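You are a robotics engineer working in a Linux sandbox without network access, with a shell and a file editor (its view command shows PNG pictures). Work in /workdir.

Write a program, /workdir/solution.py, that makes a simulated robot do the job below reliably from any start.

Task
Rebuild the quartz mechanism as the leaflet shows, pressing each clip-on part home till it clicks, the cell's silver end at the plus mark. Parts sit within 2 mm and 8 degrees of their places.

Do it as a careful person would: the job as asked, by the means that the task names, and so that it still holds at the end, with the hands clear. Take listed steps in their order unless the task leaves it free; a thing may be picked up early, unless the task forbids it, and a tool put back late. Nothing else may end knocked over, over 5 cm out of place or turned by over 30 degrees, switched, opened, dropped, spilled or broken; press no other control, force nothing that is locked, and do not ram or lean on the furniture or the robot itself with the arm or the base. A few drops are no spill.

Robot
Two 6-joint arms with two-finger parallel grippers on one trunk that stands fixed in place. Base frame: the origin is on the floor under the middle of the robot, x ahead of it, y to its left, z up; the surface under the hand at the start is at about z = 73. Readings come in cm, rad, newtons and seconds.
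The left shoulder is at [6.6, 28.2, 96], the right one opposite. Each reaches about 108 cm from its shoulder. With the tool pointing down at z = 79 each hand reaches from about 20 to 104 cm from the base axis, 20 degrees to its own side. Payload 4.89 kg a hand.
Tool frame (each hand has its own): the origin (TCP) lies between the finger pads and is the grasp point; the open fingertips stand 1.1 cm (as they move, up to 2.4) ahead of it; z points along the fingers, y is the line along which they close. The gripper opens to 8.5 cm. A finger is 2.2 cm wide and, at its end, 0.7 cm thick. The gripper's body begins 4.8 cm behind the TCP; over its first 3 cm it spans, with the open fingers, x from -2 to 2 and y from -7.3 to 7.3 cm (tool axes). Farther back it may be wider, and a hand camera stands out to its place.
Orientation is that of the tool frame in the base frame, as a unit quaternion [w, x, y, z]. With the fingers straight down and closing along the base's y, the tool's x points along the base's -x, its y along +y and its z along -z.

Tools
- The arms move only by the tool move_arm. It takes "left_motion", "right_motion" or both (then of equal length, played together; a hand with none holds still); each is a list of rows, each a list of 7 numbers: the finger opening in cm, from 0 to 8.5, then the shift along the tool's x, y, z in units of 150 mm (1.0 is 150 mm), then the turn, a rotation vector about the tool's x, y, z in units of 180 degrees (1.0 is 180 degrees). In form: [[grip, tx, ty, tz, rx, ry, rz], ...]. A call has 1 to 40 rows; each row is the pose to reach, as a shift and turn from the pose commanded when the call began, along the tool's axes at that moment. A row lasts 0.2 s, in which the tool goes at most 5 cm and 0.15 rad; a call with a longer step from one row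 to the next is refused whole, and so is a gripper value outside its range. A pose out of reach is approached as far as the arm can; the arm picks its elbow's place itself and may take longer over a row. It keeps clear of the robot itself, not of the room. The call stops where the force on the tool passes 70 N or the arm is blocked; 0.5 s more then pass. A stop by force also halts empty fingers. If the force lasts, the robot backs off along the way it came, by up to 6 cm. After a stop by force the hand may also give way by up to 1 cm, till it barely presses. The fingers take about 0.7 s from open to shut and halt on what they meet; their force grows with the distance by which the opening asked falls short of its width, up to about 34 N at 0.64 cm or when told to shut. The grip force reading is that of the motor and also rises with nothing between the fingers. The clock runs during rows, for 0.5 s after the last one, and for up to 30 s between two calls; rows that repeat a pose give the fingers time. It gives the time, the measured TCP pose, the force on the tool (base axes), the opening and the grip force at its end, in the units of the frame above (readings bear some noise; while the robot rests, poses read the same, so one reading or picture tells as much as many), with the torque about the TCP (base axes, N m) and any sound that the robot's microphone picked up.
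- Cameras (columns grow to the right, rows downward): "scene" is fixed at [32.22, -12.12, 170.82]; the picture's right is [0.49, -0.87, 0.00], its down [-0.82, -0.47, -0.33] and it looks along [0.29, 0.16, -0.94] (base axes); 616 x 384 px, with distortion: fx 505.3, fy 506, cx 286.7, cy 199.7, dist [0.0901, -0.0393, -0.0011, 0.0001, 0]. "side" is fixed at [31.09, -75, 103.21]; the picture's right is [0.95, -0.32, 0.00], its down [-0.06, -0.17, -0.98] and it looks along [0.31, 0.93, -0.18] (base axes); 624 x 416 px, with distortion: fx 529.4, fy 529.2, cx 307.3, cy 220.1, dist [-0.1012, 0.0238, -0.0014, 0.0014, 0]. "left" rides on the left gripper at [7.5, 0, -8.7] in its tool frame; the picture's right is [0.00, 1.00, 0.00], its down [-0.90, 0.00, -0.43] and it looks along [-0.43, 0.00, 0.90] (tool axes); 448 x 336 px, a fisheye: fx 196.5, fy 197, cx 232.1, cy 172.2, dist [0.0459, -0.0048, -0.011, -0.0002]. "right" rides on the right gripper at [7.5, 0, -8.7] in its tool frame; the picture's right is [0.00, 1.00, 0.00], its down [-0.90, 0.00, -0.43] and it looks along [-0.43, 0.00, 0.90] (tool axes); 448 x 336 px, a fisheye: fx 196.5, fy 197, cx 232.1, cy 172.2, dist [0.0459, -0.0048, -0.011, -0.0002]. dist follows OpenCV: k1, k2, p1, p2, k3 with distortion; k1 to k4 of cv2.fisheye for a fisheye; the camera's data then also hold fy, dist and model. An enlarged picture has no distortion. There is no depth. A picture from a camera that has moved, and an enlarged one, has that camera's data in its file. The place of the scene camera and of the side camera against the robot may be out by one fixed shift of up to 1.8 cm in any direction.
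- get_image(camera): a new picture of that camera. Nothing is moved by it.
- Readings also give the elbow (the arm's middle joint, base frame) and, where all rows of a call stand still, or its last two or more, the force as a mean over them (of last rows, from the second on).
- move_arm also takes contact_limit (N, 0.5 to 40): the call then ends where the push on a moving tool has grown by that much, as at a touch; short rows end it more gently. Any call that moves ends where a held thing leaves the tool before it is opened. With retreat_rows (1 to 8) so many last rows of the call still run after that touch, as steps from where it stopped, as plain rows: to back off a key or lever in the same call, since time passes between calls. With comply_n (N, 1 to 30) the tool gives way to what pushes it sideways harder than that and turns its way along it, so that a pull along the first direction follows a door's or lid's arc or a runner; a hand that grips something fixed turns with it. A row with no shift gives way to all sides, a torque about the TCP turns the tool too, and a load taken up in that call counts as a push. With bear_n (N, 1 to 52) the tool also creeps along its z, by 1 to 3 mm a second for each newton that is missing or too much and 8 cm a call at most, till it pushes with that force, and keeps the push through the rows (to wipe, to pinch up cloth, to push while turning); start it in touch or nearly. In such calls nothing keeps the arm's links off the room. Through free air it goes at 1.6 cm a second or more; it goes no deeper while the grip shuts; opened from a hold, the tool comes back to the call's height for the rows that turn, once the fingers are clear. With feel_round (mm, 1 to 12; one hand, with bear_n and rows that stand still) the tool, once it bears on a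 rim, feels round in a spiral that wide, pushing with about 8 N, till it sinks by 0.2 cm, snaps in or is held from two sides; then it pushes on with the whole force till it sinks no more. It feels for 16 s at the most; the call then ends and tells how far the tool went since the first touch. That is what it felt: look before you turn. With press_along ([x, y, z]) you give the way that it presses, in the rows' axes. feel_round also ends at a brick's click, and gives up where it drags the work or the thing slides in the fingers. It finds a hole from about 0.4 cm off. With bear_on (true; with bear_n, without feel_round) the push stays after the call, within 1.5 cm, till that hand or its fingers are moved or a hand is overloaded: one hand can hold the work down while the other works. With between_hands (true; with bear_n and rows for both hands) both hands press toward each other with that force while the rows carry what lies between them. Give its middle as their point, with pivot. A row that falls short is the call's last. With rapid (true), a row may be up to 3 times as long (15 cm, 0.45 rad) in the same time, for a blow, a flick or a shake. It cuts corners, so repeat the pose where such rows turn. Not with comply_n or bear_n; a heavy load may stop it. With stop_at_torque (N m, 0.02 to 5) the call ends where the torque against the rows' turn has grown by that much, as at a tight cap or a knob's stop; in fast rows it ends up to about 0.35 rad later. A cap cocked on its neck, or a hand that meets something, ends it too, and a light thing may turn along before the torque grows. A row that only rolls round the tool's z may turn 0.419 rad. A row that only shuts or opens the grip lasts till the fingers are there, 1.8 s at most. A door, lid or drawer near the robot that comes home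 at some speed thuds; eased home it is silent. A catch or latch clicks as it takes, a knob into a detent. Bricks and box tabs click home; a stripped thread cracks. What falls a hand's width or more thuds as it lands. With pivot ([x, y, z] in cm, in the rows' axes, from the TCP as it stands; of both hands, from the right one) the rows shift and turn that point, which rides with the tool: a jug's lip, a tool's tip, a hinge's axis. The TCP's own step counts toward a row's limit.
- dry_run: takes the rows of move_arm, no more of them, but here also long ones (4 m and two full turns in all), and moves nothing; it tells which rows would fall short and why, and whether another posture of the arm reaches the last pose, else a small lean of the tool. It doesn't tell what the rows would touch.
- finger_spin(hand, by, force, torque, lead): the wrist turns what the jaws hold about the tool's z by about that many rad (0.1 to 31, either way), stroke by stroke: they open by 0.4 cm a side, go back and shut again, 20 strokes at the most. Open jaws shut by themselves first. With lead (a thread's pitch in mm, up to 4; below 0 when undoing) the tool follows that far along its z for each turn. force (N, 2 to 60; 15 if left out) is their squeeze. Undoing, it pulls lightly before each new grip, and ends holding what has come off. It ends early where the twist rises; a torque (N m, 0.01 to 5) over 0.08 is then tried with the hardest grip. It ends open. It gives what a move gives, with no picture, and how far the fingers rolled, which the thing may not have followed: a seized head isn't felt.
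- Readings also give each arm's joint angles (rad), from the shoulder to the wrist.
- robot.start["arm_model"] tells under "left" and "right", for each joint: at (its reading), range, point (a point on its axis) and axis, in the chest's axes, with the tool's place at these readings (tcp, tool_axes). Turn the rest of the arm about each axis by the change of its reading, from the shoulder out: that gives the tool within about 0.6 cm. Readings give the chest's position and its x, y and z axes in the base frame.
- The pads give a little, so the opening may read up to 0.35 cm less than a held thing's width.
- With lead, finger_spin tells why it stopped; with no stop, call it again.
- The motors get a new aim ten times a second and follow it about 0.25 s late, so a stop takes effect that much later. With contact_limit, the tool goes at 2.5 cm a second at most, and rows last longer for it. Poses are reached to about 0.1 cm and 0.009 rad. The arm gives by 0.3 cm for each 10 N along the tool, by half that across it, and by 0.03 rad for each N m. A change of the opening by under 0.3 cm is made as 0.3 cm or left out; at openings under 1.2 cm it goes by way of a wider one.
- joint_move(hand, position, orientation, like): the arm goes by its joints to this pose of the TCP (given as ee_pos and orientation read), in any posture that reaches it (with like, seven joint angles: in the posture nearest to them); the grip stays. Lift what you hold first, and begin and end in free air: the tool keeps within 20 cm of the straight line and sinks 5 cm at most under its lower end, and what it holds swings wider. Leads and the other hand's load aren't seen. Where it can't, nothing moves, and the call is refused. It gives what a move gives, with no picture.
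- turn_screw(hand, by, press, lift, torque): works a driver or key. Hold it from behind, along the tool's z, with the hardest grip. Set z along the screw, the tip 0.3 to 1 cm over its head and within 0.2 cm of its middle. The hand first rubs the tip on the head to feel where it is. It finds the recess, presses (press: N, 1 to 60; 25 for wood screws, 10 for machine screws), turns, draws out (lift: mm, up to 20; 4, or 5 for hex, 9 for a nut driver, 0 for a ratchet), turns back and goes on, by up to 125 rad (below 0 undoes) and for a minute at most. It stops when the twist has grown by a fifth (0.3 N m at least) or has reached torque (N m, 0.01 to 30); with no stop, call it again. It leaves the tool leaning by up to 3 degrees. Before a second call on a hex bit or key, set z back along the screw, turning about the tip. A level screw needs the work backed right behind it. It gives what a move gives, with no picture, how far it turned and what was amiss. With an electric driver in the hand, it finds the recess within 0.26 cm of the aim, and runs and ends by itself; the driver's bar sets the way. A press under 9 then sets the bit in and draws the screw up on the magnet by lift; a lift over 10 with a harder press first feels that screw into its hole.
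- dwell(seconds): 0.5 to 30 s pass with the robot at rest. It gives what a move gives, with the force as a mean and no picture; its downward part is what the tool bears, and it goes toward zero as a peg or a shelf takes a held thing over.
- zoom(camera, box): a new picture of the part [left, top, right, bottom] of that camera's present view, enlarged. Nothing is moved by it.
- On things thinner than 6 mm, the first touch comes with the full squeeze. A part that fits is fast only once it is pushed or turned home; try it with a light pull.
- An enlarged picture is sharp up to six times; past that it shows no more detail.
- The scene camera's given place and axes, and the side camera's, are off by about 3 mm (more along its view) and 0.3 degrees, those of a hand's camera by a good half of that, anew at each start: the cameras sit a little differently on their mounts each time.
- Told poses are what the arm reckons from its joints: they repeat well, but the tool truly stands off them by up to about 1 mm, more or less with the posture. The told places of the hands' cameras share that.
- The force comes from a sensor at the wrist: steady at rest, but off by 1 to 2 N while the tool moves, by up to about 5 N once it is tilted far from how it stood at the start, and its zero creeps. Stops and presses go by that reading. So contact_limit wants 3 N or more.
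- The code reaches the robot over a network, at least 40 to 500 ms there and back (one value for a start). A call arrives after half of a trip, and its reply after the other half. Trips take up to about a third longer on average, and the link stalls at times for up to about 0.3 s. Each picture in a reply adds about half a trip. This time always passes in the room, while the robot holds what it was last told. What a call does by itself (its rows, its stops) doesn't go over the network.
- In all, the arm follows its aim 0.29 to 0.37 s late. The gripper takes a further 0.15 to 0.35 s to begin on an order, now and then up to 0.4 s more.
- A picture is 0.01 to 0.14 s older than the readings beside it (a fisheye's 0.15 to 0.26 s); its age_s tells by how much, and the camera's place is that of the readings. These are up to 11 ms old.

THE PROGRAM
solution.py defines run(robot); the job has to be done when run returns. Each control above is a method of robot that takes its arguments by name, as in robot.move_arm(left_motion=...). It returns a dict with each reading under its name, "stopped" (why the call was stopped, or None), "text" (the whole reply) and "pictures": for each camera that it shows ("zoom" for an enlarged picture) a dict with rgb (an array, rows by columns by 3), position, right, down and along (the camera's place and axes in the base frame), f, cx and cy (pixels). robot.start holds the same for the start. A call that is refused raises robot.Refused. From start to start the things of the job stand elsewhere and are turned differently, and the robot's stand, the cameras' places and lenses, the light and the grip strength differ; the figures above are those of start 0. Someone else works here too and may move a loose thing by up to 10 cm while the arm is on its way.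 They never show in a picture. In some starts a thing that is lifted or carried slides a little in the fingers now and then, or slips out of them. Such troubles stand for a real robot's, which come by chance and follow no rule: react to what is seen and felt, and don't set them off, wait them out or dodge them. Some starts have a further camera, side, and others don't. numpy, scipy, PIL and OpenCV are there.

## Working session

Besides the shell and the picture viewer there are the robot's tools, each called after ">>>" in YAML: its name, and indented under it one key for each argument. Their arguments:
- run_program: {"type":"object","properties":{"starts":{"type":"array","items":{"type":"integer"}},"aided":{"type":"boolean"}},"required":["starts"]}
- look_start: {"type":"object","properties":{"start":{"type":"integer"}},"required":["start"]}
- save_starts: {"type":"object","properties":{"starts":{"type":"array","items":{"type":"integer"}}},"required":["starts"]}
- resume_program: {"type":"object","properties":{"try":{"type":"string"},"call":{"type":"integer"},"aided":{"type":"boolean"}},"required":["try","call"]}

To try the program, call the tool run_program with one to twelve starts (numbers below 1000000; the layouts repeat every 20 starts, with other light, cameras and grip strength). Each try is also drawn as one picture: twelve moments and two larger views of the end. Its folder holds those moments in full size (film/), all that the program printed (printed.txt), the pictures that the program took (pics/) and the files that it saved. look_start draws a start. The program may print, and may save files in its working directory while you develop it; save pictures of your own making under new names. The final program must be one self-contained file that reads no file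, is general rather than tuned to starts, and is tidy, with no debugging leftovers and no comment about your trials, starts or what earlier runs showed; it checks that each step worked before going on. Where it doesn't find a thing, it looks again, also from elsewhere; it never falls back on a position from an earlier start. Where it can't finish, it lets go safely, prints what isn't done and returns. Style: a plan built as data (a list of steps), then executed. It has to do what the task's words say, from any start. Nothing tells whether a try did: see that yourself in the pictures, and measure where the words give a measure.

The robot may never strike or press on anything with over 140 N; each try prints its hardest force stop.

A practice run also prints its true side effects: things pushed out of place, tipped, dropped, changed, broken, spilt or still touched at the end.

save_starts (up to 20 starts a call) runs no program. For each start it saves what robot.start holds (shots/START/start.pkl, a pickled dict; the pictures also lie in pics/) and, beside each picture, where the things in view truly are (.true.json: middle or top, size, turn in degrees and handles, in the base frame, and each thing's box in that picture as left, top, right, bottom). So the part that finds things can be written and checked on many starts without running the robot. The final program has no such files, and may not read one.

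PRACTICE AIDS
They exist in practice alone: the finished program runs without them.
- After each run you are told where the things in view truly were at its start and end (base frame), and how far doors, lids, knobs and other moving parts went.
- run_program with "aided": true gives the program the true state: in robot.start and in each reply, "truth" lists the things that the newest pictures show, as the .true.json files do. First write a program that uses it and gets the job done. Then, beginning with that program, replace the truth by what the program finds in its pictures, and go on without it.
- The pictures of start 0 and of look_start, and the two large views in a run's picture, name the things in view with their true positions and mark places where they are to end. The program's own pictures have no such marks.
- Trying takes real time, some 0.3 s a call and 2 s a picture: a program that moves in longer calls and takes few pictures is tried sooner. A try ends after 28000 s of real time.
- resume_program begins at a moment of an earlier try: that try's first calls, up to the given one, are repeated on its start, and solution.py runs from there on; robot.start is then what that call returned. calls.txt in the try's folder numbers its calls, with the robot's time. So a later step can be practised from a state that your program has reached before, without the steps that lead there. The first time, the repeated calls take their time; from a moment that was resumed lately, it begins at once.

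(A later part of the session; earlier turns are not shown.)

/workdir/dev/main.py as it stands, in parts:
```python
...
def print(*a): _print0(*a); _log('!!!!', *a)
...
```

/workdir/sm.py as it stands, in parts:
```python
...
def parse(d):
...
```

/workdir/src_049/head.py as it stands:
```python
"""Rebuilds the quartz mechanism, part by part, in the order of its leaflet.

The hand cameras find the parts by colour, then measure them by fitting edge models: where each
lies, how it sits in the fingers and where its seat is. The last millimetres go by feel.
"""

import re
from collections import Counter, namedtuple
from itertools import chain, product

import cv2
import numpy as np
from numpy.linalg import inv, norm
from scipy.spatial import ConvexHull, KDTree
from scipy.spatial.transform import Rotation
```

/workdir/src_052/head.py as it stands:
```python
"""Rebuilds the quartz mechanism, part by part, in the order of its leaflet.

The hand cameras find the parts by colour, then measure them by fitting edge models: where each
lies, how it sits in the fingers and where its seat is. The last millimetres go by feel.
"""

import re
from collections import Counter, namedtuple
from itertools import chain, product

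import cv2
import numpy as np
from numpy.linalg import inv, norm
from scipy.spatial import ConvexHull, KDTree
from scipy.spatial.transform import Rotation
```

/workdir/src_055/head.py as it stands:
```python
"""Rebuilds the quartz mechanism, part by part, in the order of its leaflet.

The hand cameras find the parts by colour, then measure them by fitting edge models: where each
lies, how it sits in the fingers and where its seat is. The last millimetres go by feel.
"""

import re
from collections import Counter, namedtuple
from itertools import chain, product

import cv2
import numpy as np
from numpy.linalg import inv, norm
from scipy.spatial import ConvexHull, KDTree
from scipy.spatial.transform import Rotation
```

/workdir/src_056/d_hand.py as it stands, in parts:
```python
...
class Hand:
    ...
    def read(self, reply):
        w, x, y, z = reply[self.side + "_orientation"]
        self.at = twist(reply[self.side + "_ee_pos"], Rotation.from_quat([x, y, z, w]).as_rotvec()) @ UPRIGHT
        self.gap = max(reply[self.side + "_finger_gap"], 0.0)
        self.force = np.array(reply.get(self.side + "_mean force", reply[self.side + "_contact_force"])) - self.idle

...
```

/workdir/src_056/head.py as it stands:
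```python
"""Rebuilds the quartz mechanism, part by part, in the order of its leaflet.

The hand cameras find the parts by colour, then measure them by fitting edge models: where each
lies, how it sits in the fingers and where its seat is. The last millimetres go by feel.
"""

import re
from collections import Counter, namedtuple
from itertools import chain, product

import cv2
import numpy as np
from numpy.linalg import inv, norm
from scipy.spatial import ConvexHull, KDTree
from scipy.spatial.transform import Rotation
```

```bash
cd /workdir && cat src/b_models.py src/c_fitting.py src/f_finding.py
```

```text
# ---------------------------------------------------------------- shapes, in cm
# The housing's frame: x to the plus mark, y to the cell, z up from its floor.

def peg(x, y, r, z0, z1, tip=0.05):
    return [Post(x, y, r, z0, z1 - 0.21, rims=(0,)), Post(x, y, r, z1 - 0.21, z1, top=tip, rims=(1,))]


def socket(x0, x1, y0, y1, wall_x, wall_y, z0=0.0, z1=0.485):
    return [box(x0 - wall_x, x1 + wall_x, y0 - wall_y, y1 + wall_y, z0, z1), box(x0, x1, y0, y1, z1, z1)]


ARBORS = {"rotor": (-2.7, -2.5, 0.0), "white gear": (-1.7, -1.309, 0.294),
          "yellow gear": (-0.269, -2.309, 0.514), "blue gear": (0.992, -1.248, 0.735),
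          "red gear": (2.302, -2.558, 0.956), "green gear": (2.9, -0.337, 0.956)}
PILLARS = [(-2.0, -4.0), (4.0, -4.0), (-0.3, -0.1)]
FLOOR_HEIGHT = 1.47
RIM = 0.39


def housing_shape():
    arm, bar = 0.357, 0.07
    plus = np.array([(arm, -bar), (arm, bar), (bar, bar)])
    plus = np.vstack([plus @ pose(yaw=k * np.pi / 2)[:2, :2].T for k in range(4)])
    shape = [box(-5.04, 5.04, -4.752, 4.836, RIM, RIM), box(-4.813, 4.813, -4.525, 4.609, RIM, RIM),
             box(-4.813, 4.813, 0.95, 1.106, 0, 0.4), box(-1.39, 1.39, 4.836, 5.867, 0, 0),
             Prism(plus + (3.897, 3.428), 0, 0), box(-4.242, -3.58, 3.469, 3.787, 0, 0)]
    shape += socket(-2.653, 1.253, 0.534, 0.789, 0.19, 0.166)
    for name, (x, y, z) in ARBORS.items():
        shape += peg(x, y, 0.122, z, 3.4 if name == "green gear" else 1.8, 0.04)
        shape += [Post(x, y, 0.28, 0, z)] if z else []
    for x, y in PILLARS:
        shape += [Post(x, y, 0.3, 0, 1.935)] + peg(x, y, 0.147, 1.935, 2.365)
    shape += peg(-3.9, -3.0, 0.149, 0, 0.814) + peg(-3.9, 0.05, 0.149, 0, 0.814)
    for side in (-1, 1):
        shape += peg(side * 4.63, -4.33, 0.197, 0, 1.1, 0.08) + peg(side * 4.63, 0.73, 0.197, 0, 1.1, 0.08)
        shape += peg(side * 0.8, 5.397, 0.175, 0, 0.604)
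        shape += socket(*sorted((side * 2.583, side * 2.801)), 2.709, 3.993, 0.185, 0.202)
        clip = sorted((side * 1.514, side * 1.888))
        shape += [box(*clip, 2.314, 2.576, 0, 1.245), box(*clip, 4.126, 4.389, 0, 1.245),
                  box(*clip, 2.576, 4.126, 0, 0.49)]
    return shape


def gear_shape(teeth, tip, height):
    angles = (np.arange(teeth)[:, None] + [-0.44, -0.17, 0.17, 0.44]) * 2 * np.pi / teeth
    outline = np.dstack([np.cos(angles), np.sin(angles)]) * (tip - np.array([[0.11], [0], [0], [0.11]]))
    return [Prism(outline.reshape(-1, 2), 0, 0.135, foot=False),
            Post(0, 0, 0.28, 0.4 if height > 1 else 0.15, height, bore=0.14, rims=(1,))]


BRIDGE = [(-2.4, -4.4), (-1.6, -4.4), (-0.8, -3), (2, -3.3), (3.6, -4.4), (4.4, -4.4), (4.4, -3.6),
          (0.2, 0.3), (-0.8, 0.3), (-2.2, -0.9), (-3.2, -2.2), (-3.2, -2.9)]
BRIDGE_MIDDLE = np.array([0.0, -2.05])
COVER_HOLE = np.array([2.89, 1.46])


def bridge_shape():
    holes = [(*(at - BRIDGE_MIDDLE), 0.2) for at in np.array(PILLARS)]
    bumps = [Post(*(at[:2] - BRIDGE_MIDDLE), 0.24, 0.266, 0.296, rims=(1,))
             for at in np.array(list(ARBORS.values())[:5])]
    return [Prism(BRIDGE - BRIDGE_MIDDLE, 0, 0.266, holes)] + bumps


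HOUSING = housing_shape()
SHAPES = {
    "stator plate": [Prism([(-0.476, -1.906), (1.939, -1.906), (1.939, -0.148), (0.482, -0.148),
                            (0.482, 1.94), (-0.476, 1.94)], 0, 0.145,
                           [(0, -1.525, 0.211), (0, 1.525, 0.211), (1.2, -1.025, 0.554)])],
    "rotor": [Post(0, 0, 0.453, 0, 0.184), Post(0, 0, 0.38, 0.184, 0.5, rims=()),
              Post(0, 0, 0.28, 0.5, 1.85, bore=0.14, rims=(1,))],
    "copper coil": [box(-0.486, 0.486, -1.917, 1.917, 0, 0.148, holes=[(0, -1.525, 0.2), (0, 1.525, 0.2)]),
                    box(-0.5, 0.5, 1.047, 1.138, 0.148, 1.248), box(-0.5, 0.5, -1.138, -1.047, 0.148, 1.248)],
    "circuit card": [box(-1.9, 1.9, -0.083, 0.083, 0, 1.85)],
    "white gear": gear_shape(40, 1.26, 1.57),
    "yellow gear": gear_shape(46, 1.465, 1.36),
    "blue gear": gear_shape(43, 1.36, 1.14),
    "red gear": gear_shape(49, 1.56, 0.91),
    "green gear": gear_shape(26, 0.86, 0.92),
    "bridge plate": bridge_shape(),
    "silver contact": [box(-0.064, 0.064, -0.6, 0.6, 0.18, 1.8)],
    "gold contact": [box(-0.064, 0.064, -0.6, 0.6, 0.18, 1.8)],
    "smoky cover": [box(-5.03, 5.03, -2.925, 2.925, 0, 2.05, holes=[(*COVER_HOLE, 0.3)])],
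    "hanger plate": [Prism([(-1.5, -0.5), (1.5, -0.5), (1.5, 1.4), (0.7, 2.5), (-0.7, 2.5), (-1.5, 1.4)],
                           0, 0.135, [(-0.8, 0, 0.224), (0.8, 0, 0.224), (0, 1.5, 0.425)])],
    "setting wheel": [Post(0, 0, 0.75, 0, 1.03), Post(0, 0, 0.75, 1.03, 1.13, top=0.65, rims=(1,))],
    "red cell": [Turned(post, twist((0, 0, 0.72), (0, np.pi / 2, 0))) for post in (
        Post(0, 0, 0.72, -2.42, 1.364), Post(0, 0, 0.72, 1.364, 2.42, rims=(1,)), Post(0, 0, 0.266, 2.42, 2.525))],
}

CONTACT_FOOT = [box(-0.064, 0.064, -0.6, 0.6, 0.18, 1.36)]
DOME = Post(0, 1.23, 0.35, 0.064, 0.16, top=0.08, rims=(0,))


def ring(x, y, r, z):
    return Post(x, y, r, z - 0.001, z, rims=(1,))


def toothless(wheel, hub):
    r = norm(wheel.outline, axis=1).mean()
    return [Post(0, 0, r, 0, 0.135), ring(0, 0, r - 0.155, 0.137), ring(0, 0, 0.17, 0), hub,
            Post(0, 0, 0.38 if hub.z0 > 0.2 else 0.28, 0.135, hub.z0, rims=())]


def slot_plate(half, face, height, marks, yaw=0.0):
    """A plate that stands on its tapered foot, with marks on one face."""
    foot = Prism([(0.1 - half, 0), (half - 0.1, 0), (half, 0.18), (-half, 0.18)], -0.02, 0.02, foot=False)
    return [Turned(solid, pose(yaw=yaw) @ twist(turn=(np.pi / 2, 0, 0)))
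            for solid in (box(-half, half, 0.18, height, -face, face), foot, *marks)]


# The parts as they look from any side.
ALL_ROUND = {
    **SHAPES,
    **{name: toothless(*shape) for name, shape in SHAPES.items() if "gear" in name},
    **{name: SHAPES[name] + [ring(0, 0, 0.17, 0)] for name in ("rotor", "setting wheel")},
    "copper coil": SHAPES["copper coil"] + [
        Turned(Post(0, 0, 0.47, -1.04, 1.04, rims=()), twist((0, 0, 0.7), (np.pi / 2, 0, 0)))],
    "circuit card": slot_plate(1.9, 0.083, 1.9, [
        Post(0.4, 1.15, 0.35, 0.083, 0.25, top=0.22, rims=(0,)),
        *(box(x, x + 0.3, 0.2, 0.7, 0.085, 0.085) for x in (-1.55, -1.05, 0.85, 1.35)),
        Turned(Post(0, 0, 0.13, -1.62, -0.8), twist((0, 1.35, 0.16), (0, np.pi / 2, 0)))]),
    "silver contact": slot_plate(0.6, 0.064, 1.8, [DOME], np.pi / 2),
    "gold contact": slot_plate(0.6, 0.064, 1.8, [DOME], -np.pi / 2),
}

# The boards hold these parts ready, on pegs or leaning in slots. Their frames lie on the table.
BOARDS = {
    "parts board": {"stator plate": (1.54, 5.47, 1.86), "copper coil": (-7.86, -0.94, 1.86),
                    "bridge plate": (-6.05, 5.01, 1.86), "hanger plate": (7.34, 4.15, 1.86),
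                    "circuit card": (-2.71, -0.97, 1.0), "gold contact": (2.92, -1.0, 1.0),
                    "silver contact": (7.16, -1.0, 1.0)},
    "gear board": {"blue gear": (-5.5, 2.84, 1.86), "red gear": (5.5, 2.84, 1.86),
                   "green gear": (0.0, -2.75, 1.86)},
}
SLOTS = {"circuit card": socket(-1.99, 1.99, -0.15, 0.15, 0.39, 0.38, 0, 0.65),
         "gold contact": socket(-0.135, 0.135, -0.665, 0.665, 0.395, 0.4, 0, 0.65),
         "silver contact": socket(-0.135, 0.135, -0.665, 0.665, 0.395, 0.4, 0, 0.65)}
JIG = [box(-7.2, 7.2, -5.35, 5.35, -FLOOR_HEIGHT, -0.9), box(-5.04, 5.04, -4.75, 4.84, -0.9, 0),
       *(box(x, x + 1.7, y, y + 1.7, -0.9, 0.1) for x in (-5.55, 3.85) for y in (-5.3, 3.6))]
SHAPES.update({
    "housing": HOUSING + JIG,
    "leaflet": [box(-21, 21, 0.58 * z, 0.58 * z + 1, z - 1, z) for z in np.arange(1, 28, 1.5)],
    "parts board": [box(-9.9, 9.9, -8.53, 8.53, 0, 1)]
    + [Post(x, y, 0.2, 1, 2.2) for x in (-6.35, -2.75) for y in (-5.0, -6.9)]
    + [box(*block, 1, 1.86) for block in (
        (-8.0, -3.35, 3.5, 6.1), (1.15, 1.92, 3.55, 6.5), (1.92, 2.65, 3.45, 4.62), (6.45, 8.25, 3.85, 6.05),
        (-8.17, -7.56, -2.45, 0.55), (-5.09, -0.33, -1.5, -0.44), (2.39, 3.45, -2.07, 0.07), (6.63, 7.69, -2.07, 0.07))],
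    "gear board": [box(-8.1, 8.1, -5.48, 5.48, 0, 1)]
    + [Post(x, y, 0.28, 1, 2.7) for x in (-5.5, 0, 5.5) for y in (2.84, -2.75)],
})

# The hand's frame is the tool's, turned upright: z up, x toward the camera.
UPRIGHT = np.diag([1.0, -1, -1, 1])
PAD_HALF, PAD_THICK, PAD_LONG = 1.1, 0.662, 3.705


def tip_depth(gap):
    """How far below the hand's origin the fingers end; they swing on links."""
    return np.sqrt(5.715 ** 2 - (gap / 2 - 0.575) ** 2) - 3.236


def finger_shape(gap):
    z, shape = -tip_depth(gap), []
    for side in (-1, 1):
        pad, back, link = (sorted(side * (gap / 2 + np.array(span)))
                           for span in ((-0.03, 0.72), (0.7, 1.35), (0.4, 2.2)))
        shape += [box(-PAD_HALF, PAD_HALF, *pad, z, z + PAD_LONG), box(-0.8, 0.8, *back, z + 0.6, z + PAD_LONG),
                  box(-1.4, 1.4, *link, z + PAD_LONG, z + 8)]
    return shape


def pad_lines(gap):
    """The edges of the pads that their hand's camera sees."""
    x, tip, ends = PAD_HALF, -tip_depth(gap), []
    low, end, top = tip + 0.65, tip + 0.315, tip + PAD_LONG
    for face, seam, back in np.outer((-1, 1), gap / 2 + np.array([0, 0.158, PAD_THICK])):
        ends += [((x, face, top), (x, back, top)), ((x, seam, low), (x, seam, top)),
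                 ((x, back, low), (x, back, top)), ((-x, face, top), (-x, seam, top)),
                 ((x, face, top), (-x, face, top)), ((-x, face, low + 0.4), (-x, face, top)),
                 ((x, face, end), (x, back, end))]
    return [Lines(ends)]


def cloud(shape, T, step=0.12):
    """Points along the upper edges of a shape."""
    return carry(T, np.vstack([solid.crest(step) for solid in shape]))


def surface(shape, T, step):
    """Points on the upper edges and faces of a shape."""
    return np.vstack([cloud(shape, T, min(step, 0.12)), *(carry(T, solid.face(step)) for solid in shape)])


def hand_blocks(shut, opened):
    """The room that a hand takes while its fingers move: (back, front, near, far, low, high) for each side."""
    tip = -tip_depth(shut)
    return [(-PAD_HALF, PAD_HALF, shut / 2, opened / 2 + 0.72, tip, tip + 3.2),
            (-0.8, 0.8, shut / 2, opened / 2 + 1.35, tip + 0.6, tip + 3.2),
            (-1.6, 1.6, -1, opened / 2 + 2.4, tip + 3.2, 4), (-2, 2, -1, 7.3, 4, 8), (-4, 4, -1, 4.5, 7.5, 18),
            (-6.5, 11, -1, 2, 7, 13), (-6.5, 6.5, -1, 6.5, 18, 24)]


def clearance(points, hand, shut, opened):
    """The room that points leave to a hand that comes along its axis and moves its fingers."""
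    x, y, z = carry(inv(hand), points).T
    y, room = np.abs(y), np.inf
    for back, front, near, far, low, _ in hand_blocks(shut, opened):
        beyond = np.array([back - x, x - front, near - y, y - far, low - z])
        room = np.minimum(room, norm(beyond.clip(0), axis=0) + beyond.max(axis=0).clip(None, 0))
    return np.min(room, initial=np.inf)


def radius_of(name):
    return norm(cloud(SHAPES[name], np.eye(4))[:, :2], axis=1).max()


EDGES = {name: np.vstack([cloud(shape, np.eye(4)), *(solid.edges(30 * UP + 20, 0.1)[:, :3] for solid in shape)])
         for name, shape in ALL_ROUND.items()}


def cloud_of(name, T):
    return carry(T, EDGES[name])


def ball_of(name):
    """The middle of a part, and how far it reaches from there."""
    middle = (EDGES[name].min(axis=0) + EDGES[name].max(axis=0)) / 2
    return middle, norm(EDGES[name] - middle, axis=1).max()
# ---------------------------------------------------------------- fitting shapes to pictures

Fit = namedtuple("Fit", "pose support")
BINS = 8


class View:
    """A picture without distortion, and where its camera stood."""

    def __init__(self, picture, camera, shades=()):
        self.rgb, self.camera, self.shades = picture["rgb"], camera, list(shades)
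        self.finger_row, self.maps, self.up = np.inf, {}, UP
        self.f, self.centre = picture["f"], np.array([picture["cx"], picture["cy"]])
        self.eye, self.size = camera[:3, 3], np.array(self.rgb.shape[1::-1])
        self.smooth = cv2.GaussianBlur(self.rgb.astype(np.float32), (0, 0), 0.7)

    def project(self, points):
        seen = carry(inv(self.camera), points)
        return self.f * seen[..., :2] / seen[..., 2:] + self.centre

    def shrunk(self, scale):
        rgb = cv2.resize(self.rgb, None, fx=scale, fy=scale, interpolation=cv2.INTER_AREA)
        cx, cy = (self.centre + 0.5) * scale - 0.5
        return View({"rgb": rgb, "f": self.f * scale, "cx": cx, "cy": cy}, self.camera, self.shades)

    def on_level(self, pixels, point):
        """Where the lines of sight through these pixels meet the level plane through a point."""
        flat = (np.asarray(pixels, float) - self.centre) / self.f
        way = np.concatenate([flat, np.ones_like(flat[..., :1])], axis=-1) @ self.camera[:3, :3].T
        return self.eye + way * ((point - self.eye) @ self.up) / (way @ self.up)[..., None]

    def inside(self, pixels, margin=0):
        return ((pixels > margin) & (pixels < self.size - 1 - margin)).all(axis=-1)

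    def sample(self, pixels):
        return cv2.remap(self.smooth, pixels.astype(np.float32), None, cv2.INTER_CUBIC,
                         borderMode=cv2.BORDER_REPLICATE)

    def outline(self, shape, T, shades=(), spacing=5.0):
        """The shape's edges that this view sees, as points and tangents in the shape's frame."""
        step = spacing * max(norm(self.eye - T[:3, 3]), 8) / self.f
        edges = np.vstack([solid.edges(carry(inv(T), self.eye), step) for solid in shape])
        edges = edges[self.inside(self.project(carry(T, edges[:, :3])), 6)]
        return edges[~hidden(carry(T, edges[:, :3]), self.eye, [(shape, T), *shades, *self.shades])]

    def trace(self, edges, T):
        """Pixels and normals of edges in the picture."""
        pixels = self.project(carry(T, edges[:, :3]))
        ahead = self.project(carry(T, edges[:, :3] + 1e-3 * edges[:, 3:]))
        return pixels, unit(ahead - pixels)[:, ::-1] * [1, -1]

    def edge_offsets(self, pixels, normals, reach):
        """How far along each normal the picture has an edge, and how clear that is (0 to 1)."""
        steps = np.arange(-reach - 1, reach + 1.01, 0.5)
        across = pixels[:, None] + steps[None, :, None] * normals[:, None]
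        along = normals[:, None, ::-1] * [-1, 1]
        profile = sum(self.sample(across + k * along) for k in (-1.5, 0, 1.5)) / 3
        slope, steps = norm(profile[:, 2:] - profile[:, :-2], axis=2), steps[2:-2]
        left, middle, right = slope[:, :-2], slope[:, 1:-1], slope[:, 2:]
        peaks = middle * (middle >= left) * (middle > right) * np.exp(-(steps / reach) ** 2)
        best = np.arange(len(peaks)), peaks.argmax(axis=1)
        a, b, c = left[best], middle[best], right[best]
        clear = np.clip((b / (profile.mean(axis=(1, 2)) + 20) - 0.03) / 0.12, 0, 1) * (peaks[best] > 0)
        return np.where(clear > 0, steps[best[1]] + 0.25 * (a - c) / (a - 2 * b + c - 1e-6), 0), clear

    def edge_maps(self, slack):
        """For each direction, how clearly an edge runs so within slack pixels of each pixel."""
        dx, dy = (cv2.Sobel(self.smooth, -1, *order) / 8 for order in ((1, 0), (0, 1)))
        light = cv2.blur(self.smooth.mean(axis=2), (9, 9)) + 20
        angles = np.arange(BINS) * np.pi / BINS
        slopes = np.array([norm(np.cos(a) * dx + np.sin(a) * dy, axis=2) / light for a in angles])
        whole = slopes.max(axis=0) + 1e-6
        maps = (slopes / whole) ** 8 * whole ** 2 / (whole ** 2 + 0.05 ** 2)
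        disc = cv2.getStructuringElement(cv2.MORPH_ELLIPSE, (2 * slack + 1,) * 2)
        maps = [cv2.GaussianBlur(cv2.dilate(m.astype(np.float32), disc), (0, 0), 1.0) for m in maps]
        return [m - cv2.blur(m, (41, 41)) / 2 for m in maps]


def edge_scores(maps, pixels, normals, width, height):
    """How well these edges match the maps, for each shift to the right and down."""
    bins = np.round(np.arctan2(normals[:, 1], normals[:, 0]) * BINS / np.pi).astype(int) % BINS
    return sum(maps[k][v:v + height, u:u + width] for k, (u, v) in zip(bins, np.round(pixels).astype(int))) / len(bins)


def search(shape, poses, view, radius, shades=(), slack=1):
    """Each pose, shifted on its level by up to radius to where it matches best; the best first."""
    span = int(np.ceil(radius * view.f / norm(view.eye - poses[0][:3, 3])))
    if slack not in view.maps:
        view.maps[slack] = view.edge_maps(slack)
    maps = [np.pad(m, span) for m in view.maps[slack]]
    found = []
    for T in poses:
        edges = view.outline(shape, T, shades)
        if len(edges) < 8:
            found.append(Fit(T, -1.0))
            continue
        pixels, normals = view.trace(edges[::1 + len(edges) // 250], T)
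        score = edge_scores(maps, pixels, normals, 2 * span + 1, 2 * span + 1)
        shift = np.array(np.unravel_index(score.argmax(), score.shape))[::-1] - span
        middle = carry(T, edges[:, :3].mean(axis=0))
        moved = view.on_level(view.project(middle) + shift, middle) - middle
        found.append(Fit(twist(moved) @ T, float(score.max())))
    return sorted(found, key=lambda match: -match.support)


def apart(edges, eye, spacing):
    """Those edges that are not seen in the same place as another."""
    across = np.cross(edges[:, :3], unit(eye))
    return edges[np.unique(np.round(across / spacing), axis=0, return_index=True)[1]]


def search_all_round(shape, middle, size, views, places, count):
    """The shape in so many chance turns, each with its middle at the place where all views match best."""
    pad, centre, outlines, found = 90, places.mean(axis=0), {}, []
    maps = [np.pad(view.edge_maps(1), ((0, 0), (pad, pad), (pad, pad))) for view in views]
    spots = [np.round(view.project(places).clip(-30, view.size + 30)).astype(int) + pad for view in views]
    windows = [(spot.min(axis=0), np.ptp(spot, axis=0) + 1, spot - spot.min(axis=0)) for spot in spots]
    for turn in Rotation.random(count).as_rotvec():
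        T, score = twist(centre, turn) @ twist(-middle), 0
        for view, edge_maps, (corner, extent, spot) in zip(views, maps, windows):
            eye = carry(inv(T), view.eye)
            side = tuple(np.round(6 * unit(eye - middle)))
            if side not in outlines:
                edges = np.vstack([solid.edges(eye, size / 12) for solid in shape])
                outlines[side] = apart(edges[~hidden(edges[:, :3], eye, [(shape, np.eye(4))])], eye, size / 6)
            pixels, normals = view.trace(outlines[side], T)
            scores = edge_scores(edge_maps, pixels - view.project(centre) + corner, normals, *extent)
            score = score + (scores[spot[:, 1], spot[:, 0]] - 0.25) * len(pixels)
        found.append(Fit(twist(places[score.argmax()] - centre) @ T, score.max()))
    return sorted(found, key=lambda match: -match.support)


def best_of(fits):
    return max(fits, key=lambda match: match.support)


def fit(shape, T, views, play, shades=(), reaches=(6, 4, 3, 2.5, 2, 2), prior=None, frame=None):
    """The pose at which the shape's edges lie on the pictures'.

    It may leave the prior pose by about play (three shifts, three turns), reckoned in the given
    frame. The support is the share of the edges that the pictures bear out.
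    """
    prior = T if prior is None else prior
    frame = prior if frame is None else frame
    local = inv(frame) @ prior
    state, stiffness = untwist(inv(frame) @ T @ inv(local)), np.maximum(play, 1e-5) ** -2.0
    for count, reach in enumerate(reaches):
        if count % 3 == 0:
            outlines = [(view, view.outline(shape, T, shades)) for view in views]
            outlines = [(view, edges) for view, edges in outlines if len(edges)]
        if not outlines:
            return Fit(T, 0.0)
        slopes, offsets, clear = [], [], []
        for view, edges in outlines:
            pixels, normals = view.trace(edges, T)
            seen = carry(inv(view.camera) @ T, edges[:, :3])
            pull = np.column_stack([normals, -(normals * seen[:, :2]).sum(axis=1) / seen[:, 2]])
            pull = view.f / seen[:, 2:] * pull @ view.camera[:3, :3].T @ frame[:3, :3]
            lever = carry(inv(frame) @ T, edges[:, :3]) - state[:3]
            slopes.append(np.hstack([pull, np.cross(lever, pull)]))
            for kept, more in zip((offsets, clear), view.edge_offsets(pixels, normals, reach)):
                kept.append(more)
        slopes, offsets, clear = np.vstack(slopes), np.concatenate(offsets), np.concatenate(clear)
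        change = np.zeros(6)
        for _ in range(4):
            weights = clear / (1 + ((offsets - slopes @ change) / (0.3 * reach)) ** 2) ** 2 / 4
            change = np.linalg.solve(slopes.T @ (slopes * weights[:, None]) + np.diag(stiffness),
                                     slopes.T @ (weights * offsets) - stiffness * state)
        state = state + change
        T = frame @ twist(state[:3], state[3:]) @ local
    borne_out = np.minimum(3 * clear, 1) * (np.abs(offsets - slopes @ change) < 0.9)
    return Fit(T, float(borne_out.mean()))
# ---------------------------------------------------------------- finding things on the table

CELLS, CORNER, PLAN_SIZE = 6.0, np.array([24.0, -42.0]), (456, 564)
LAYERS = (0.15, 1.1, 2.1)

# Brightness, redness and blueness, as logarithms relative to the table's wood.
TINTS = {"wood": (0, 0, 0), "smoke": (-0.35, 0.05, 0), "white": (0.4, -0.2, 0.28), "dark": (-0.65, -0.18, 0.26),
         "yellow": (0.2, -0.09, -0.34), "blue": (0.1, -0.43, 0.56), "green": (-0.1, -0.55, -0.06),
         "red": (-0.1, 0.5, 0.25), "copper": (-0.45, 0.42, -0.38)}
TINT_SPREAD = np.array([0.13, 0.06, 0.06], np.float32)


def disc(r):
    return ring_edge(0, 0, r, 0, r / 3)[:, :2]


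def oblong(x0, x1, y0, y1):
    return box(x0, x1, y0, y1, 0, 0).outline


# How things look from above: patches of tint, how high they lie over the thing's foot, and the
# turns to try, in degrees.
Mark = namedtuple("Mark", "patches height turns")
ANY_TURN, FACING = range(0, 360, 10), range(-130, -49, 2)
MARKS = {
    "housing": Mark([("dark", oblong(-5, 5, -4.75, 4.8)), ("white", oblong(-7.2, -5.3, -5.3, 5.3)),
                     ("white", oblong(5.3, 7.2, -5.3, 5.3))], 0, FACING),
    "leaflet": Mark([("white", oblong(-21, 21, 0, 0.8)), ("wood", oblong(-21, 21, -2, -0.3)),
                     ("wood", oblong(-24, -21.3, 0, 1)), ("wood", oblong(21.3, 24, 0, 1))], 0.15, FACING),
    "stator plate": Mark([("white", SHAPES["stator plate"][0].outline)], 0.15, ANY_TURN),
    "copper coil": Mark([("copper", oblong(-0.45, 0.45, -1.05, 1.05))], 0.6, ANY_TURN[:18]),
    "bridge plate": Mark([("dark", SHAPES["bridge plate"][0].outline)], 0.25, ANY_TURN),
    "hanger plate": Mark([("white", SHAPES["hanger plate"][0].outline)], 0.15, ANY_TURN),
    "blue gear": Mark([("blue", disc(1.3))], 0.15, [0]),
    "red gear": Mark([("red", disc(1.5))], 0.15, [0]),
    "green gear": Mark([("green", disc(0.8))], 0.15, [0]),
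    "red cell": Mark([("red", oblong(-2.42, 1.36, -0.7, 0.7)), ("white", oblong(1.4, 2.45, -0.6, 0.6))],
                     1.0, ANY_TURN),
    "yellow gear": Mark([("yellow", disc(1.4))], 0.15, [0]),
    "white gear": Mark([("white", disc(1.2))], 0.15, [0]),
    "setting wheel": Mark([("dark", disc(0.78))], 1.0, [0]),
    "rotor": Mark([("dark", disc(0.38))], 1.0, [0]),
    "smoky cover": Mark([("smoke", oblong(-5.03, 5.03, -2.94, 2.94))], 1.5, range(0, 180, 6)),
}


BENCH = oblong(-70, 35, -24, 50)  # its top, from the jig that is fixed on it


def board_mark(board, names):
    """A board looks like the parts that are still on it."""
    patches = [(tint, outline + at[:2]) for name, at in BOARDS[board].items() if name in names and name in MARKS
               for tint, outline in MARKS[name].patches]
    return Mark(patches, 2.1, FACING)


def colours(view):
    r, g, b = np.log(view.smooth + 4).transpose(2, 0, 1)
    return np.dstack([(r + g + b) / 3, r - g, b - g])


def tint_shares(views):
    """How much each pixel looks like each tint, for those views of one camera that show enough of the table."""
    hues = np.vstack([colours(view)[::4, ::4, 1:].reshape(-1, 2) for view in views])
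    hue = np.median(hues[(np.abs(hues - (0.24, -0.28)) < (0.15, 0.18)).all(axis=1)], axis=0)
    for view in views:
        colour = colours(view)
        wood = (np.abs(colour[..., 1:] - hue) < (0.08, 0.1)).all(axis=2)
        if wood.mean() > 0.08:
            wood &= colour[..., 0] > np.percentile(colour[wood, 0], 90) - 0.5
            colour -= np.median(colour[wood], axis=0)
            light, weight = (cv2.blur(np.float32(m), (201, 201)) for m in (colour[..., 0] * wood, wood))
            colour[..., 0] -= light / (weight + 0.05)
            misfit = (((colour[:, :, None] - np.float32(list(TINTS.values()))) / TINT_SPREAD) ** 2).sum(axis=3)
            shares = np.exp((misfit.min(axis=2, keepdims=True) - misfit) / 2)
            yield view, shares / shares.sum(axis=2, keepdims=True)


def stencil(outlines, size, origin):
    """The share of each cell of a plan that these outlines cover."""
    image = np.zeros(size, np.uint8)
    for outline in outlines:
        corners = np.round((outline * CELLS + origin)[:, ::-1] * 16).astype(np.int32)
        cv2.fillPoly(image, [corners], 255, cv2.LINE_8, 4)
    return np.float32(image / 255)


def mean_under(image, mask):
    return cv2.filter2D(image, -1, mask / mask.sum(), borderType=cv2.BORDER_CONSTANT).clip(0, 1)


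class TablePlan:
    """The tints of the table as seen from above, at several heights; all views agree at the true one."""

    def __init__(self, *cameras):
        cells = np.dstack(np.meshgrid(*map(np.arange, PLAN_SIZE), indexing="ij")) / CELLS + CORNER
        seen = [pair for views in cameras for pair in tint_shares(views)]
        self.views, self.layers = sum(cameras, []), []
        for height in LAYERS:
            points = np.dstack([cells, np.full(PLAN_SIZE, TABLE + height)])
            total = np.zeros((*PLAN_SIZE, len(TINTS)), np.float32)
            for view, shares in seen:
                pixels = view.project(points)
                clear = view.inside(pixels) & (pixels[..., 1] < view.finger_row)
                column, row = np.round(pixels[clear]).astype(int).T
                total[clear] += view.f * shares[row, column]
            total /= total.sum(axis=2, keepdims=True) + 1e-6
            self.layers.append(dict(zip(TINTS, total.transpose(2, 0, 1).copy())))

    def scores(self, mark, turn):
        """How well the mark, turned so, fits at each place: (the height of its foot, scores) for each layer."""
        half = int(max(norm(outline, axis=1).max() for _, outline in mark.patches) * CELLS) + 8
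        tints = [tint for tint, _ in mark.patches]
        masks = [stencil([outline @ pose(yaw=turn)[:2, :2].T], (2 * half + 1,) * 2, half)
                 for _, outline in mark.patches]
        near, far = (cv2.dilate(sum(masks), cv2.getStructuringElement(cv2.MORPH_ELLIPSE, (k, k))) > 0
                     for k in (3, 11))
        for height, layer in zip(LAYERS, self.layers):
            if height > mark.height - 0.5:
                shares = [np.sqrt(mean_under(layer[tint], mask)) for tint, mask in zip(tints, masks)]
                if "wood" in tints:
                    score = shares[0] * np.mean(shares[1:], axis=0) ** 2
                else:
                    ground = layer["wood"] + layer["smoke"] * ("smoke" not in tints)
                    score = np.mean(shares, axis=0) ** 2 * mean_under(ground, np.float32(far & ~near))
                yield TABLE + max(round(height - mark.height), 0), score

    def find(self, mark, count=1):
        """The poses at which the mark fits best, each with a score from 0 to 1."""
        best, stance = np.zeros(PLAN_SIZE, np.float32), np.zeros((*PLAN_SIZE, 2))
        for turn in np.radians(mark.turns):
            for foot, score in self.scores(mark, turn):
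                stance[score > best], best = (foot, turn), np.maximum(best, score)
        found = []
        for _ in range(count):
            cell = np.unravel_index(best.argmax(), PLAN_SIZE)
            found.append(Fit(pose(*(np.array(cell) / CELLS + CORNER), *stance[cell]), float(best[cell])))
            cv2.circle(best, (int(cell[1]), int(cell[0])), int(2 * CELLS), 0, -1)
        return found

    def likeness(self, shape, T):
        """How well the views bear out the edges of a shape that stands about there."""
        supports = []
        for view in self.views:
            pixel = view.project(carry(T, (0, 0, 0.5)))
            if view.inside(pixel, 15) and pixel[1] < view.finger_row - 10:
                start = search(shape, [T], view, 0.7)[0].pose
                supports.append(fit(shape, start, [view], [0.3, 0.3, 0.05, 0, 0, 0.1], reaches=(3, 2, 2)).support)
        return np.mean(supports or [0.4])

    def region(self, outlines, T):
        return stencil([outline @ T[:2, :2].T + T[:2, 3] for outline in outlines], PLAN_SIZE, -CORNER * CELLS)

    def keep_to(self, outline, T):
        """Forgets all that lies outside an outline."""
        inside = self.region([outline], T)
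        for layer in self.layers:
            for image in layer.values():
                image *= inside

    def erase(self, outlines, T):
        """Makes what has been accounted for look like bare wood."""
        gone = cv2.dilate(self.region(outlines, T), np.ones((7, 7))) > 0
        for layer in self.layers:
            for tint, image in layer.items():
                image[gone] = tint == "wood"
```

```bash
cd /workdir && awk 'length>120 {print FILENAME": "FNR": "length}' src/*.py; cat build.py; cat > unused.py <<'E'
import ast,re,glob
src="".join(open(f).read()+"\n" for f in sorted(glob.glob("src/*.py")))
t=ast.parse(src)
names=set()
for n in ast.walk(t):
    if isinstance(n,(ast.FunctionDef,ast.ClassDef)): names.add(n.name)
    if isinstance(n,ast.Attribute) and isinstance(n.ctx,ast.Store): names.add(n.attr)
for n in t.body:
    if isinstance(n,ast.Assign):
        for m in ast.walk(n.targets[0]):
            if isinstance(m,ast.Name): names.add(m.id)
    if isinstance(n,(ast.Import,ast.ImportFrom)):
        for a in n.names: names.add(a.asname or a.name)
for n in sorted(names):
    if len(re.findall(r"\b"+re.escape(n)+r"\b",src))<2: print("unused",n)
for f in ast.walk(t):
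    if isinstance(f,ast.FunctionDef):
        st={m.id for m in ast.walk(f) if isinstance(m,ast.Name) and isinstance(m.ctx,ast.Store)}|{a.arg for a in f.args.args}
        ld={m.id for m in ast.walk(f) if isinstance(m,ast.Name) and isinstance(m.ctx,ast.Load)}
        u=[x for x in st-ld if x not in("_","self")]
        if u: print(f.name,u)
E
python3 unused.py
```

```text
src/b_models.py: 147: 121
src/h_grasping.py: 50: 125
src/h_grasping.py: 52: 125
src/h_grasping.py: 54: 122
src/h_grasping.py: 86: 121
src/h_grasping.py: 157: 124
"""build.py [dev files...]: solution.py from src (+ dev wrappers)"""
import sys, glob
parts=['src/head.py']+sorted(glob.glob('src/?_*.py'))+['dev/%s.py'%a for a in sys.argv[1:]]
text=open(parts[0]).read()+''.join('\n\n'+open(p).read() for p in parts[1:])
compile(text,'solution.py','exec'); open('solution.py','w').write(text); print(len(text.splitlines()),'lines')
unused run
edges ['eye']
hides ['eye']
keep_to ['image']
survey ['views']
back_up ['name']
```

```bash
cd /workdir
for d in runs/*_start15 runs/*_start35 runs/*_start55 runs/*_start75; do echo "$d: $(grep -c . $d/printed.txt) | $(grep -i -E 'white gear|rebuilt|not fitted' $d/printed.txt | cut -c1-70 | head -4 | tr '\n' ';')"; done; cat rl.py | head -40; cat dev/main.py
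```

```text
runs/027_start15: 7 | take (white gear): the fingers missed the white gear;take (white gear): the white gear is not to be found;take (white gear): the fingers missed the white gear;take (white gear): the right arm was stopped on its way;
runs/052_start15: 5 | GAVE UP white gear;
runs/055_start15: 3 | take (white gear): the white gear is caught on the cover;The mechanism is rebuilt.;
runs/031_start35: 7 | Not fitted: circuit card, white gear, yellow gear, blue gear, green ge;
runs/032_start35: 10 | line_up (white gear): the right arm fell short;recover (white gear): the right arm fell short;line_up (white gear): the right arm fell short;recover (white gear): the right arm fell short;
runs/033_start35: 7 | line_up (white gear): stopped in row 12 (right hand): the held thing l;take (white gear): not found: white gear;take (white gear): not found: white gear;take (white gear): not found: white gear;
runs/034_start35: 23 | 
runs/038_start35: 7 | Not fitted: stator plate, rotor, copper coil, circuit card, white gear;
runs/055_start35: 8 | take (white gear): the white gear is caught on the cover;take (white gear): the way down to the white gear is blocked;take (white gear): the right arm fell short;take (white gear): the way down to the white gear is blocked;
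runs/038_start55: 7 | Not fitted: stator plate, rotor, copper coil, circuit card, white gear;
runs/043_start75: 19 | take (white gear): the right arm fell short;line_up (white gear): the right arm fell short;recover (white gear): the right arm fell short;line_up (white gear): the right arm fell short;
runs/046_start75: 26 | 
runs/047_start75: 26 | 
runs/048_start75: 26 | 
"""rl.py RUN [from to]: the recovery lines of logs"""
import sys,glob,re
a,b=map(int,sys.argv[2:4]) if len(sys.argv)>3 else (0,9999)
for d in sorted(glob.glob(f"/workdir/runs/{sys.argv[1]}"+"*"*("start" not in sys.argv[1])),key=lambda d:int(d.split('start')[1])):
    print(d.split('/')[-1]); n=0
    for l in open(d+'/log.txt'):
        m=re.match(r' c(\d+)',l); n=int(m[1]) if m else n
        if a<=n<=b and re.match(r'!!!!|\s+(LOCATE|GRASP|LAY)|\w*Error|  File|== inspect',l) and 'LAY at' not in l:
            l=re.sub(r'\s+',' ',l.strip())
            for x,y in ((r'!!!! \w+ \([^)]*\): ','!'),('usual True','U'),('grounded True','G'),('light True','L'),(r'(usual|grounded|light) False ?',''),(r'pics \[.*?\] around \[.*?\] ',''),(r' \d+s$',''),(r'(circuit|silver|gold|bridge|hanger|stator|copper|smoky|setting) (card|contact|plate|coil|cover|wheel) ?',''),(r'\[ ','['),(r' \]',']'),(r', ',' '),('merit ','m'),(r' at \[[^\]]*\] head',' h'),('pitch ','p'),('roll ','r'),(r'share \S+ ',''),('LOCATE','LOC'),('GRASP','GR'),('the fingers ',''),(r'; the commanded.*',''),(r'(\d\.\d)\d\b(?=[^\[]*\] tilt)',r'\1')):
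                l=re.sub(x,y,l)
            print(f' {n}',l[:130])

# ======== development wrapper
import resource as _res, time as _time, pickle as _pickle, sys as _sys, traceback as _tb
from PIL import Image as _Image
_LOG, _OUT = [], open('log.txt', 'w', buffering=1)
_print0, _T0 = print, _time.time()
def _log(*a): _print0(*a, file=_OUT)
def print(*a): _print0(*a); _log('!!!!', *a)
class Traced:
    def __init__(s, robot):
        s._r = robot; s.start = robot.start; s.Refused = robot.Refused; s.n = 0; s.t = 0; s.truth = None
    def __getattr__(s, name):
        f = getattr(s._r, name)
        def call(**kw):
            rep = s.last = f(**kw); s.n += 1; s.truth = rep.get('truth'); s.truth = s.truth.get('things') if isinstance(s.truth, dict) else s.truth
            if name == 'move_arm':
                side = 'left' if 'left_motion' in kw else 'right'; s.t = rep['clock']
                rows = kw.get(side + '_motion'); opt = ' '.join(f'{k[:3]}{v}' for k, v in kw.items() if 'motion' not in k)
                extra = [l[:l.find(';')] if l.startswith('stopped') else l for l in rep['text'].splitlines() if not l.startswith(('left', 'right', 'clock', 'chest')) and l.strip()]
                _log(f" c{s.n} t{rep['clock']:.0f} {side[0]} n{len(rows)} g{rows[-1][0]:.2f} {opt} -> {rep[side+'_ee_pos']} gap {rep[side+'_finger_gap']} F {rep.get(side+'_mean force', rep[side+'_contact_force'])}", ' | '.join(extra)[:260])
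            elif 'heard' in rep['text'].lower(): _log(' c%d' % s.n, name, 'HEARD', rep['text'][-200:])
            return rep
        return call
_fit0, _count = fit, [0]
def _overlay(v, items, shades=(), scale=2):
    im = cv2.resize((255 * (v.rgb / 255.) ** 0.7).astype(np.uint8), None, fx=scale, fy=scale, interpolation=cv2.INTER_CUBIC)
    for k, (shape, T) in enumerate(items):
        E = v.outline(shape, T, shades, 3)
        if not len(E): continue
        uv = np.round((v.trace(E, T)[0] + .5) * scale - .5).astype(int); im[uv[:, 1], uv[:, 0]] = im[uv[:, 1], uv[:, 0] + 1] = (0, 255, 0)
    return im[::-1, ::-1]
def _name(shape):
    return 'housing' if shape is HOUSING else next((k for k, v in SHAPES.items() if v is shape), 'other')
_FITS = []
def fit(shape, T, views, play, shades=(), **kw):
    out = _fit0(shape, T, views, play, shades, **kw); _count[0] += 1
    F = kw.get('frame', T); d = untwist(inv(F) @ out.pose @ inv(T) @ F); dp = F[:3, :3].T @ (out.pose[:3, 3] - T[:3, 3])
    if re.search(r'likeness|locate', _sys._getframe(1).f_code.co_qualname): return out
    _log(f"   fit{_count[0]} {_name(shape)} {_sys._getframe(1).f_code.co_qualname.split('.')[1]} pic{[getattr(v,'n','?') for v in views]} sup {out.support:.2f} at {out.pose[:3,3].round(3)} yaw {np.degrees(yaw_of(out.pose)):.1f} d {dp.round(2)} r {np.degrees(d[3:]).round(1)}")
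    _FITS.append((_count[0], shape if _name(shape) == 'other' else _name(shape), out.pose, [v.n for v in views], [(_name(s), P) for s, P in shades if _name(s) != 'other']))
    return out
_look0 = Hand.look
def _look(self, *a, **k):
    v = _look0(self, *a, **k); v.n = self.robot.n
    _LOG.append(dict(n=v.n, side=self.side, at=self.at, gap=self.gap, camera=v.camera, f=v.f, c=v.centre, row=v.finger_row))
    return v
Hand.look = _look
_find0 = TablePlan.find
def _find(self, mark, count=1):
    fs = _find0(self, mark, count); f = fs[0]; _log('   find', next((k for k, v in MARKS.items() if v is mark), 'board'), round(f.support, 2), f.pose[:3, 3].round(1), round(np.degrees(yaw_of(f.pose)))); return fs
_lik0 = Scene.likeliest
def _lik(self, name, plan):
    f = _lik0(self, name, plan); _log('   LIKELIEST', name, round(f.support, 2), None if f.pose is None else f.pose[:3, 3].round(1)); return f
Scene.likeliest = _lik
_hc0 = hole_contrast
def hole_contrast(v, T):
    c = _hc0(v, T); _log('   HOLE', round(c, 2)); return c
TablePlan.find = _find
_held0 = Scene.measure_held
def _held(self, name, hand, held, view):
    f = _held0(self, name, hand, held, view); out = f.pose; _log('   HELD', name, out[:3, 3].round(3), 'change', (out - held)[:3, 3].round(3), 'tilt', np.degrees(np.arcsin(out[:2, 2])).round(1), 'sup', round(f.support, 2), 'pic', view.n)
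    for t in hand.robot.truth or []:
        if t['name'] == name: _log('   TRUE', t['centre'], t['tilt'], 'inhand', carry(inv(hand.at), t['centre']).round(2), 'seen', carry(out, (0, 0, t['size'][2] / 2)).round(2))
    return f
Scene.measure_held = _held
_seated0 = Workshop.seated_hand
def _seated(self, name, housing):
    out = _seated0(self, name, housing); _log('   HOME', out[:3, 3].round(3)); return out
Workshop.seated_hand = _seated
_locate0 = locate
def locate(name, views, around, changes, hints):
    t0 = _time.process_time(); f = _locate0(name, views, around, changes, hints); T = f.pose; c = carry(T, ball_of(name)[0])
    t = next((t for t in _ROBOT[0].truth or [] if t['name'] == name), None)
    _log('   LOCATE', name, 'pics', [v.n for v in views], 'around', around.round(1), 'sup', round(f.support, 2), 'share', round(float(changes.share(cloud_of(name, T))), 2), 'at', c.round(2), 'tilt', round(np.degrees(np.arccos(T[2, 2].clip(-1, 1)))), 'TRUE', t and (t['centre'], t['tilt']), f'{_time.process_time() - t0:.0f}s')
    _FITS.append((-views[0].n, name, T, [v.n for v in views], [])); _save()
    return f
_places0 = Changes.places
def _places(self, size, near):
    out = _places0(self, size, near); _log('   PLACES pic', self.view.n, [list(map(float, p[:2].round(1))) for p in out], 'near', near.round(1)); cv2.imwrite(f'chg{self.view.n}.png', np.uint8(255 * self.image)); return out
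Changes.places = _places
_choose0 = choose_grasp
def choose_grasp(name, T, others, leaflet, hand, failed):
    t0 = _time.process_time(); g = _choose0(name, T, others, leaflet, hand, failed)
    if _QUIET: return g
    _log('   GRASP', name, g and f'merit {g.merit:.2f} w {g.width:.2f} op {g.opening:.2f} usual {g.usual} grounded {g.grounded} light {g.light} at {g.pose[:3, 3].round(2)} head {np.degrees(yaw_of(g.pose)):.0f} pitch {np.degrees(np.arcsin(-g.pose[2, 0])):.0f} roll {np.degrees(np.arcsin(g.pose[2, 1])):.0f} lay {laying(name, g.held, g.width).cost:.2f}', f'{_time.process_time() - t0:.0f}s')
    return g
_lay0 = Workshop.lay_down
def _lay(self, name):
    cost, L, propped = laying(name, self.held, self.grasp.width); P = L @ self.held
    _log(f'   LAY {name} cost {cost:.2f} {"PROP" * propped} pitch {np.degrees(np.arcsin(-L[2, 0])):.0f} roll {np.degrees(np.arcsin(L[2, 1])):.0f} tilt {np.degrees(np.arccos(P[2, 2].clip(-1, 1))):.0f} drop {cloud_of(name, P)[:, 2].min():.2f}'); _lay0(self, name)
    _log('   LAY at', self.astray.round(2), 'head', round(np.degrees(yaw_of(self.hand.at))))
Workshop.lay_down = _lay
_work0 = Workshop.work_left
def _work(self, name, T, propped):
    global _QUIET
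    _QUIET = True; out = _work0(self, name, T, propped); _QUIET = False; _log('   WORK', round(out, 2), propped, T[:3, 3].round(1)); return out
Workshop.work_left, _QUIET = _work, False
_pushes0 = pushes
def pushes(name, T, others, hand):
    t0 = _time.process_time(); w = _pushes0(name, T, others, hand); d = w and w[0]
    _log('   GRASP push', name, len(w), d and (d.force, d.shift.round(1)), f'{_time.process_time() - t0:.0f}s'); return w
_nudges0 = nudges
def nudges(*a):
    t0 = _time.process_time(); w = _nudges0(*a); d = w and w[0]
    _log('   GRASP nudge', len(w), d and (round(d.merit, 2), d.shift.round(1)), f'{_time.process_time() - t0:.0f}s'); return w
_plg0 = Workshop.planned_grasp
def _plg(self, name, *shift):
    global _QUIET
    was = _QUIET; _QUIET = was or bool(shift); out = _plg0(self, name, *shift); _QUIET = was; return out
Workshop.planned_grasp = _plg
_board0 = Scene.measure_board
def _board(self, board, view):
    out = _board0(self, board, view); p = view.eye * (1, 1, 0); r = _ROBOT[0]
    _log('   LAY board shift', (carry(out, p) - p).round(2), round(np.degrees(yaw_of(out)), 1), 'pic', view.n, [(t['centre'], t['tilt']) for t in r.truth or [] if t['centre'][2] > 78]); return out
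Scene.measure_board = _board
_left0 = Workshop.left_behind
def _left(self, name):
    out = _left0(self, name); _log('   GRASP left_behind', out, [(t['centre'], t['tilt']) for t in _ROBOT[0].truth or [] if t['name'] == name]); return out
Workshop.left_behind = _left
_ROBOT = []
def _state(shop):
    return dict(n=shop.hands[0].robot.n, scene=shop.scene.__dict__, hands=[{k: v for k, v in h.__dict__.items() if k != 'robot'} for h in shop.hands], hand=shop.hands.index(shop.hand) if shop.hand else None,
                rest={k: tuple(v) if isinstance(v, Grasp) else [tuple(g) for g in v] if k == 'failed' else v for k, v in shop.__dict__.items() if k not in ('hands', 'scene', 'hand', 'backing', 'before')},
                before=shop.before and (shop.hands.index(shop.before[0]), shop.before[1], {k: v for k, v in shop.before[2].__dict__.items() if k not in ('shades', 'maps')}))
def _save():
    _pickle.dump(_LOG, open('views.pkl', 'wb'))
    _pickle.dump([(i, s if isinstance(s, str) else 'other', P, n, sh) for i, s, P, n, sh in _FITS], open('fits.pkl', 'wb'))
def _wrap(action):
    f = getattr(Workshop, action)
    def g(self, subject=None):
        if _sys._getframe(1).f_code.co_name == 'attempt':
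            r = self.hands[0].robot; _log(f'== {action} {subject} c{r.n} t{r.t:.0f}', f'rss {_res.getrusage(0).ru_maxrss >> 10} real {_time.time() - _T0:.0f}' if action == 'take' else '')
            if action == 'take': _pickle.dump(_state(self), open(f'ck{r.n}.pkl', 'wb')); _save()
        return f(self, subject)
    setattr(Workshop, action, g)
for _a in {s.action for s in make_plan()} | {'recover', 'put_back'}: _wrap(_a)
np.set_printoptions(suppress=True)
_run0, _init0, _plan0 = run, Workshop.__init__, make_plan
def run(robot):
    global make_plan
    robot = Traced(robot); _ROBOT.append(robot)
    if RESUME:
        st = _pickle.load(open(RESUME, 'rb')); robot.n = st['n']
        def init(self, robot):
            self.hands = [Hand.__new__(Hand) for _ in range(2)]; self.scene = Scene(); self.scene.__dict__.update(st['scene']); self.__dict__.update(st['rest']); self.backing = None; self.misses = 0; self.spots = []; self.lot = np.random.default_rng(0); self.pressed = False
            for h, d in zip(self.hands, st['hands']): h.__dict__.update(d); h.robot = robot
            self.hand = None if st['hand'] is None else self.hands[st['hand']]
            self.grasp = self.grasp and Grasp(*self.grasp); self.failed = [Grasp(*g) for g in self.failed]; self.before = None
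            if st['before']:
                v = View.__new__(View); v.__dict__.update(st['before'][2], shades=[], maps={}); self.before = self.hands[st['before'][0]], st['before'][1], v
        Workshop.__init__ = init
        make_plan = lambda: [s for s in _plan0()[3:] if s.subject not in st['scene']['placed']]
    try: _run0(robot)
    except Exception: _log(_tb.format_exc()); raise
    finally: _save(); _print0('sim time', robot.t, 'cpu', round(_time.process_time()))
RESUME = None
```

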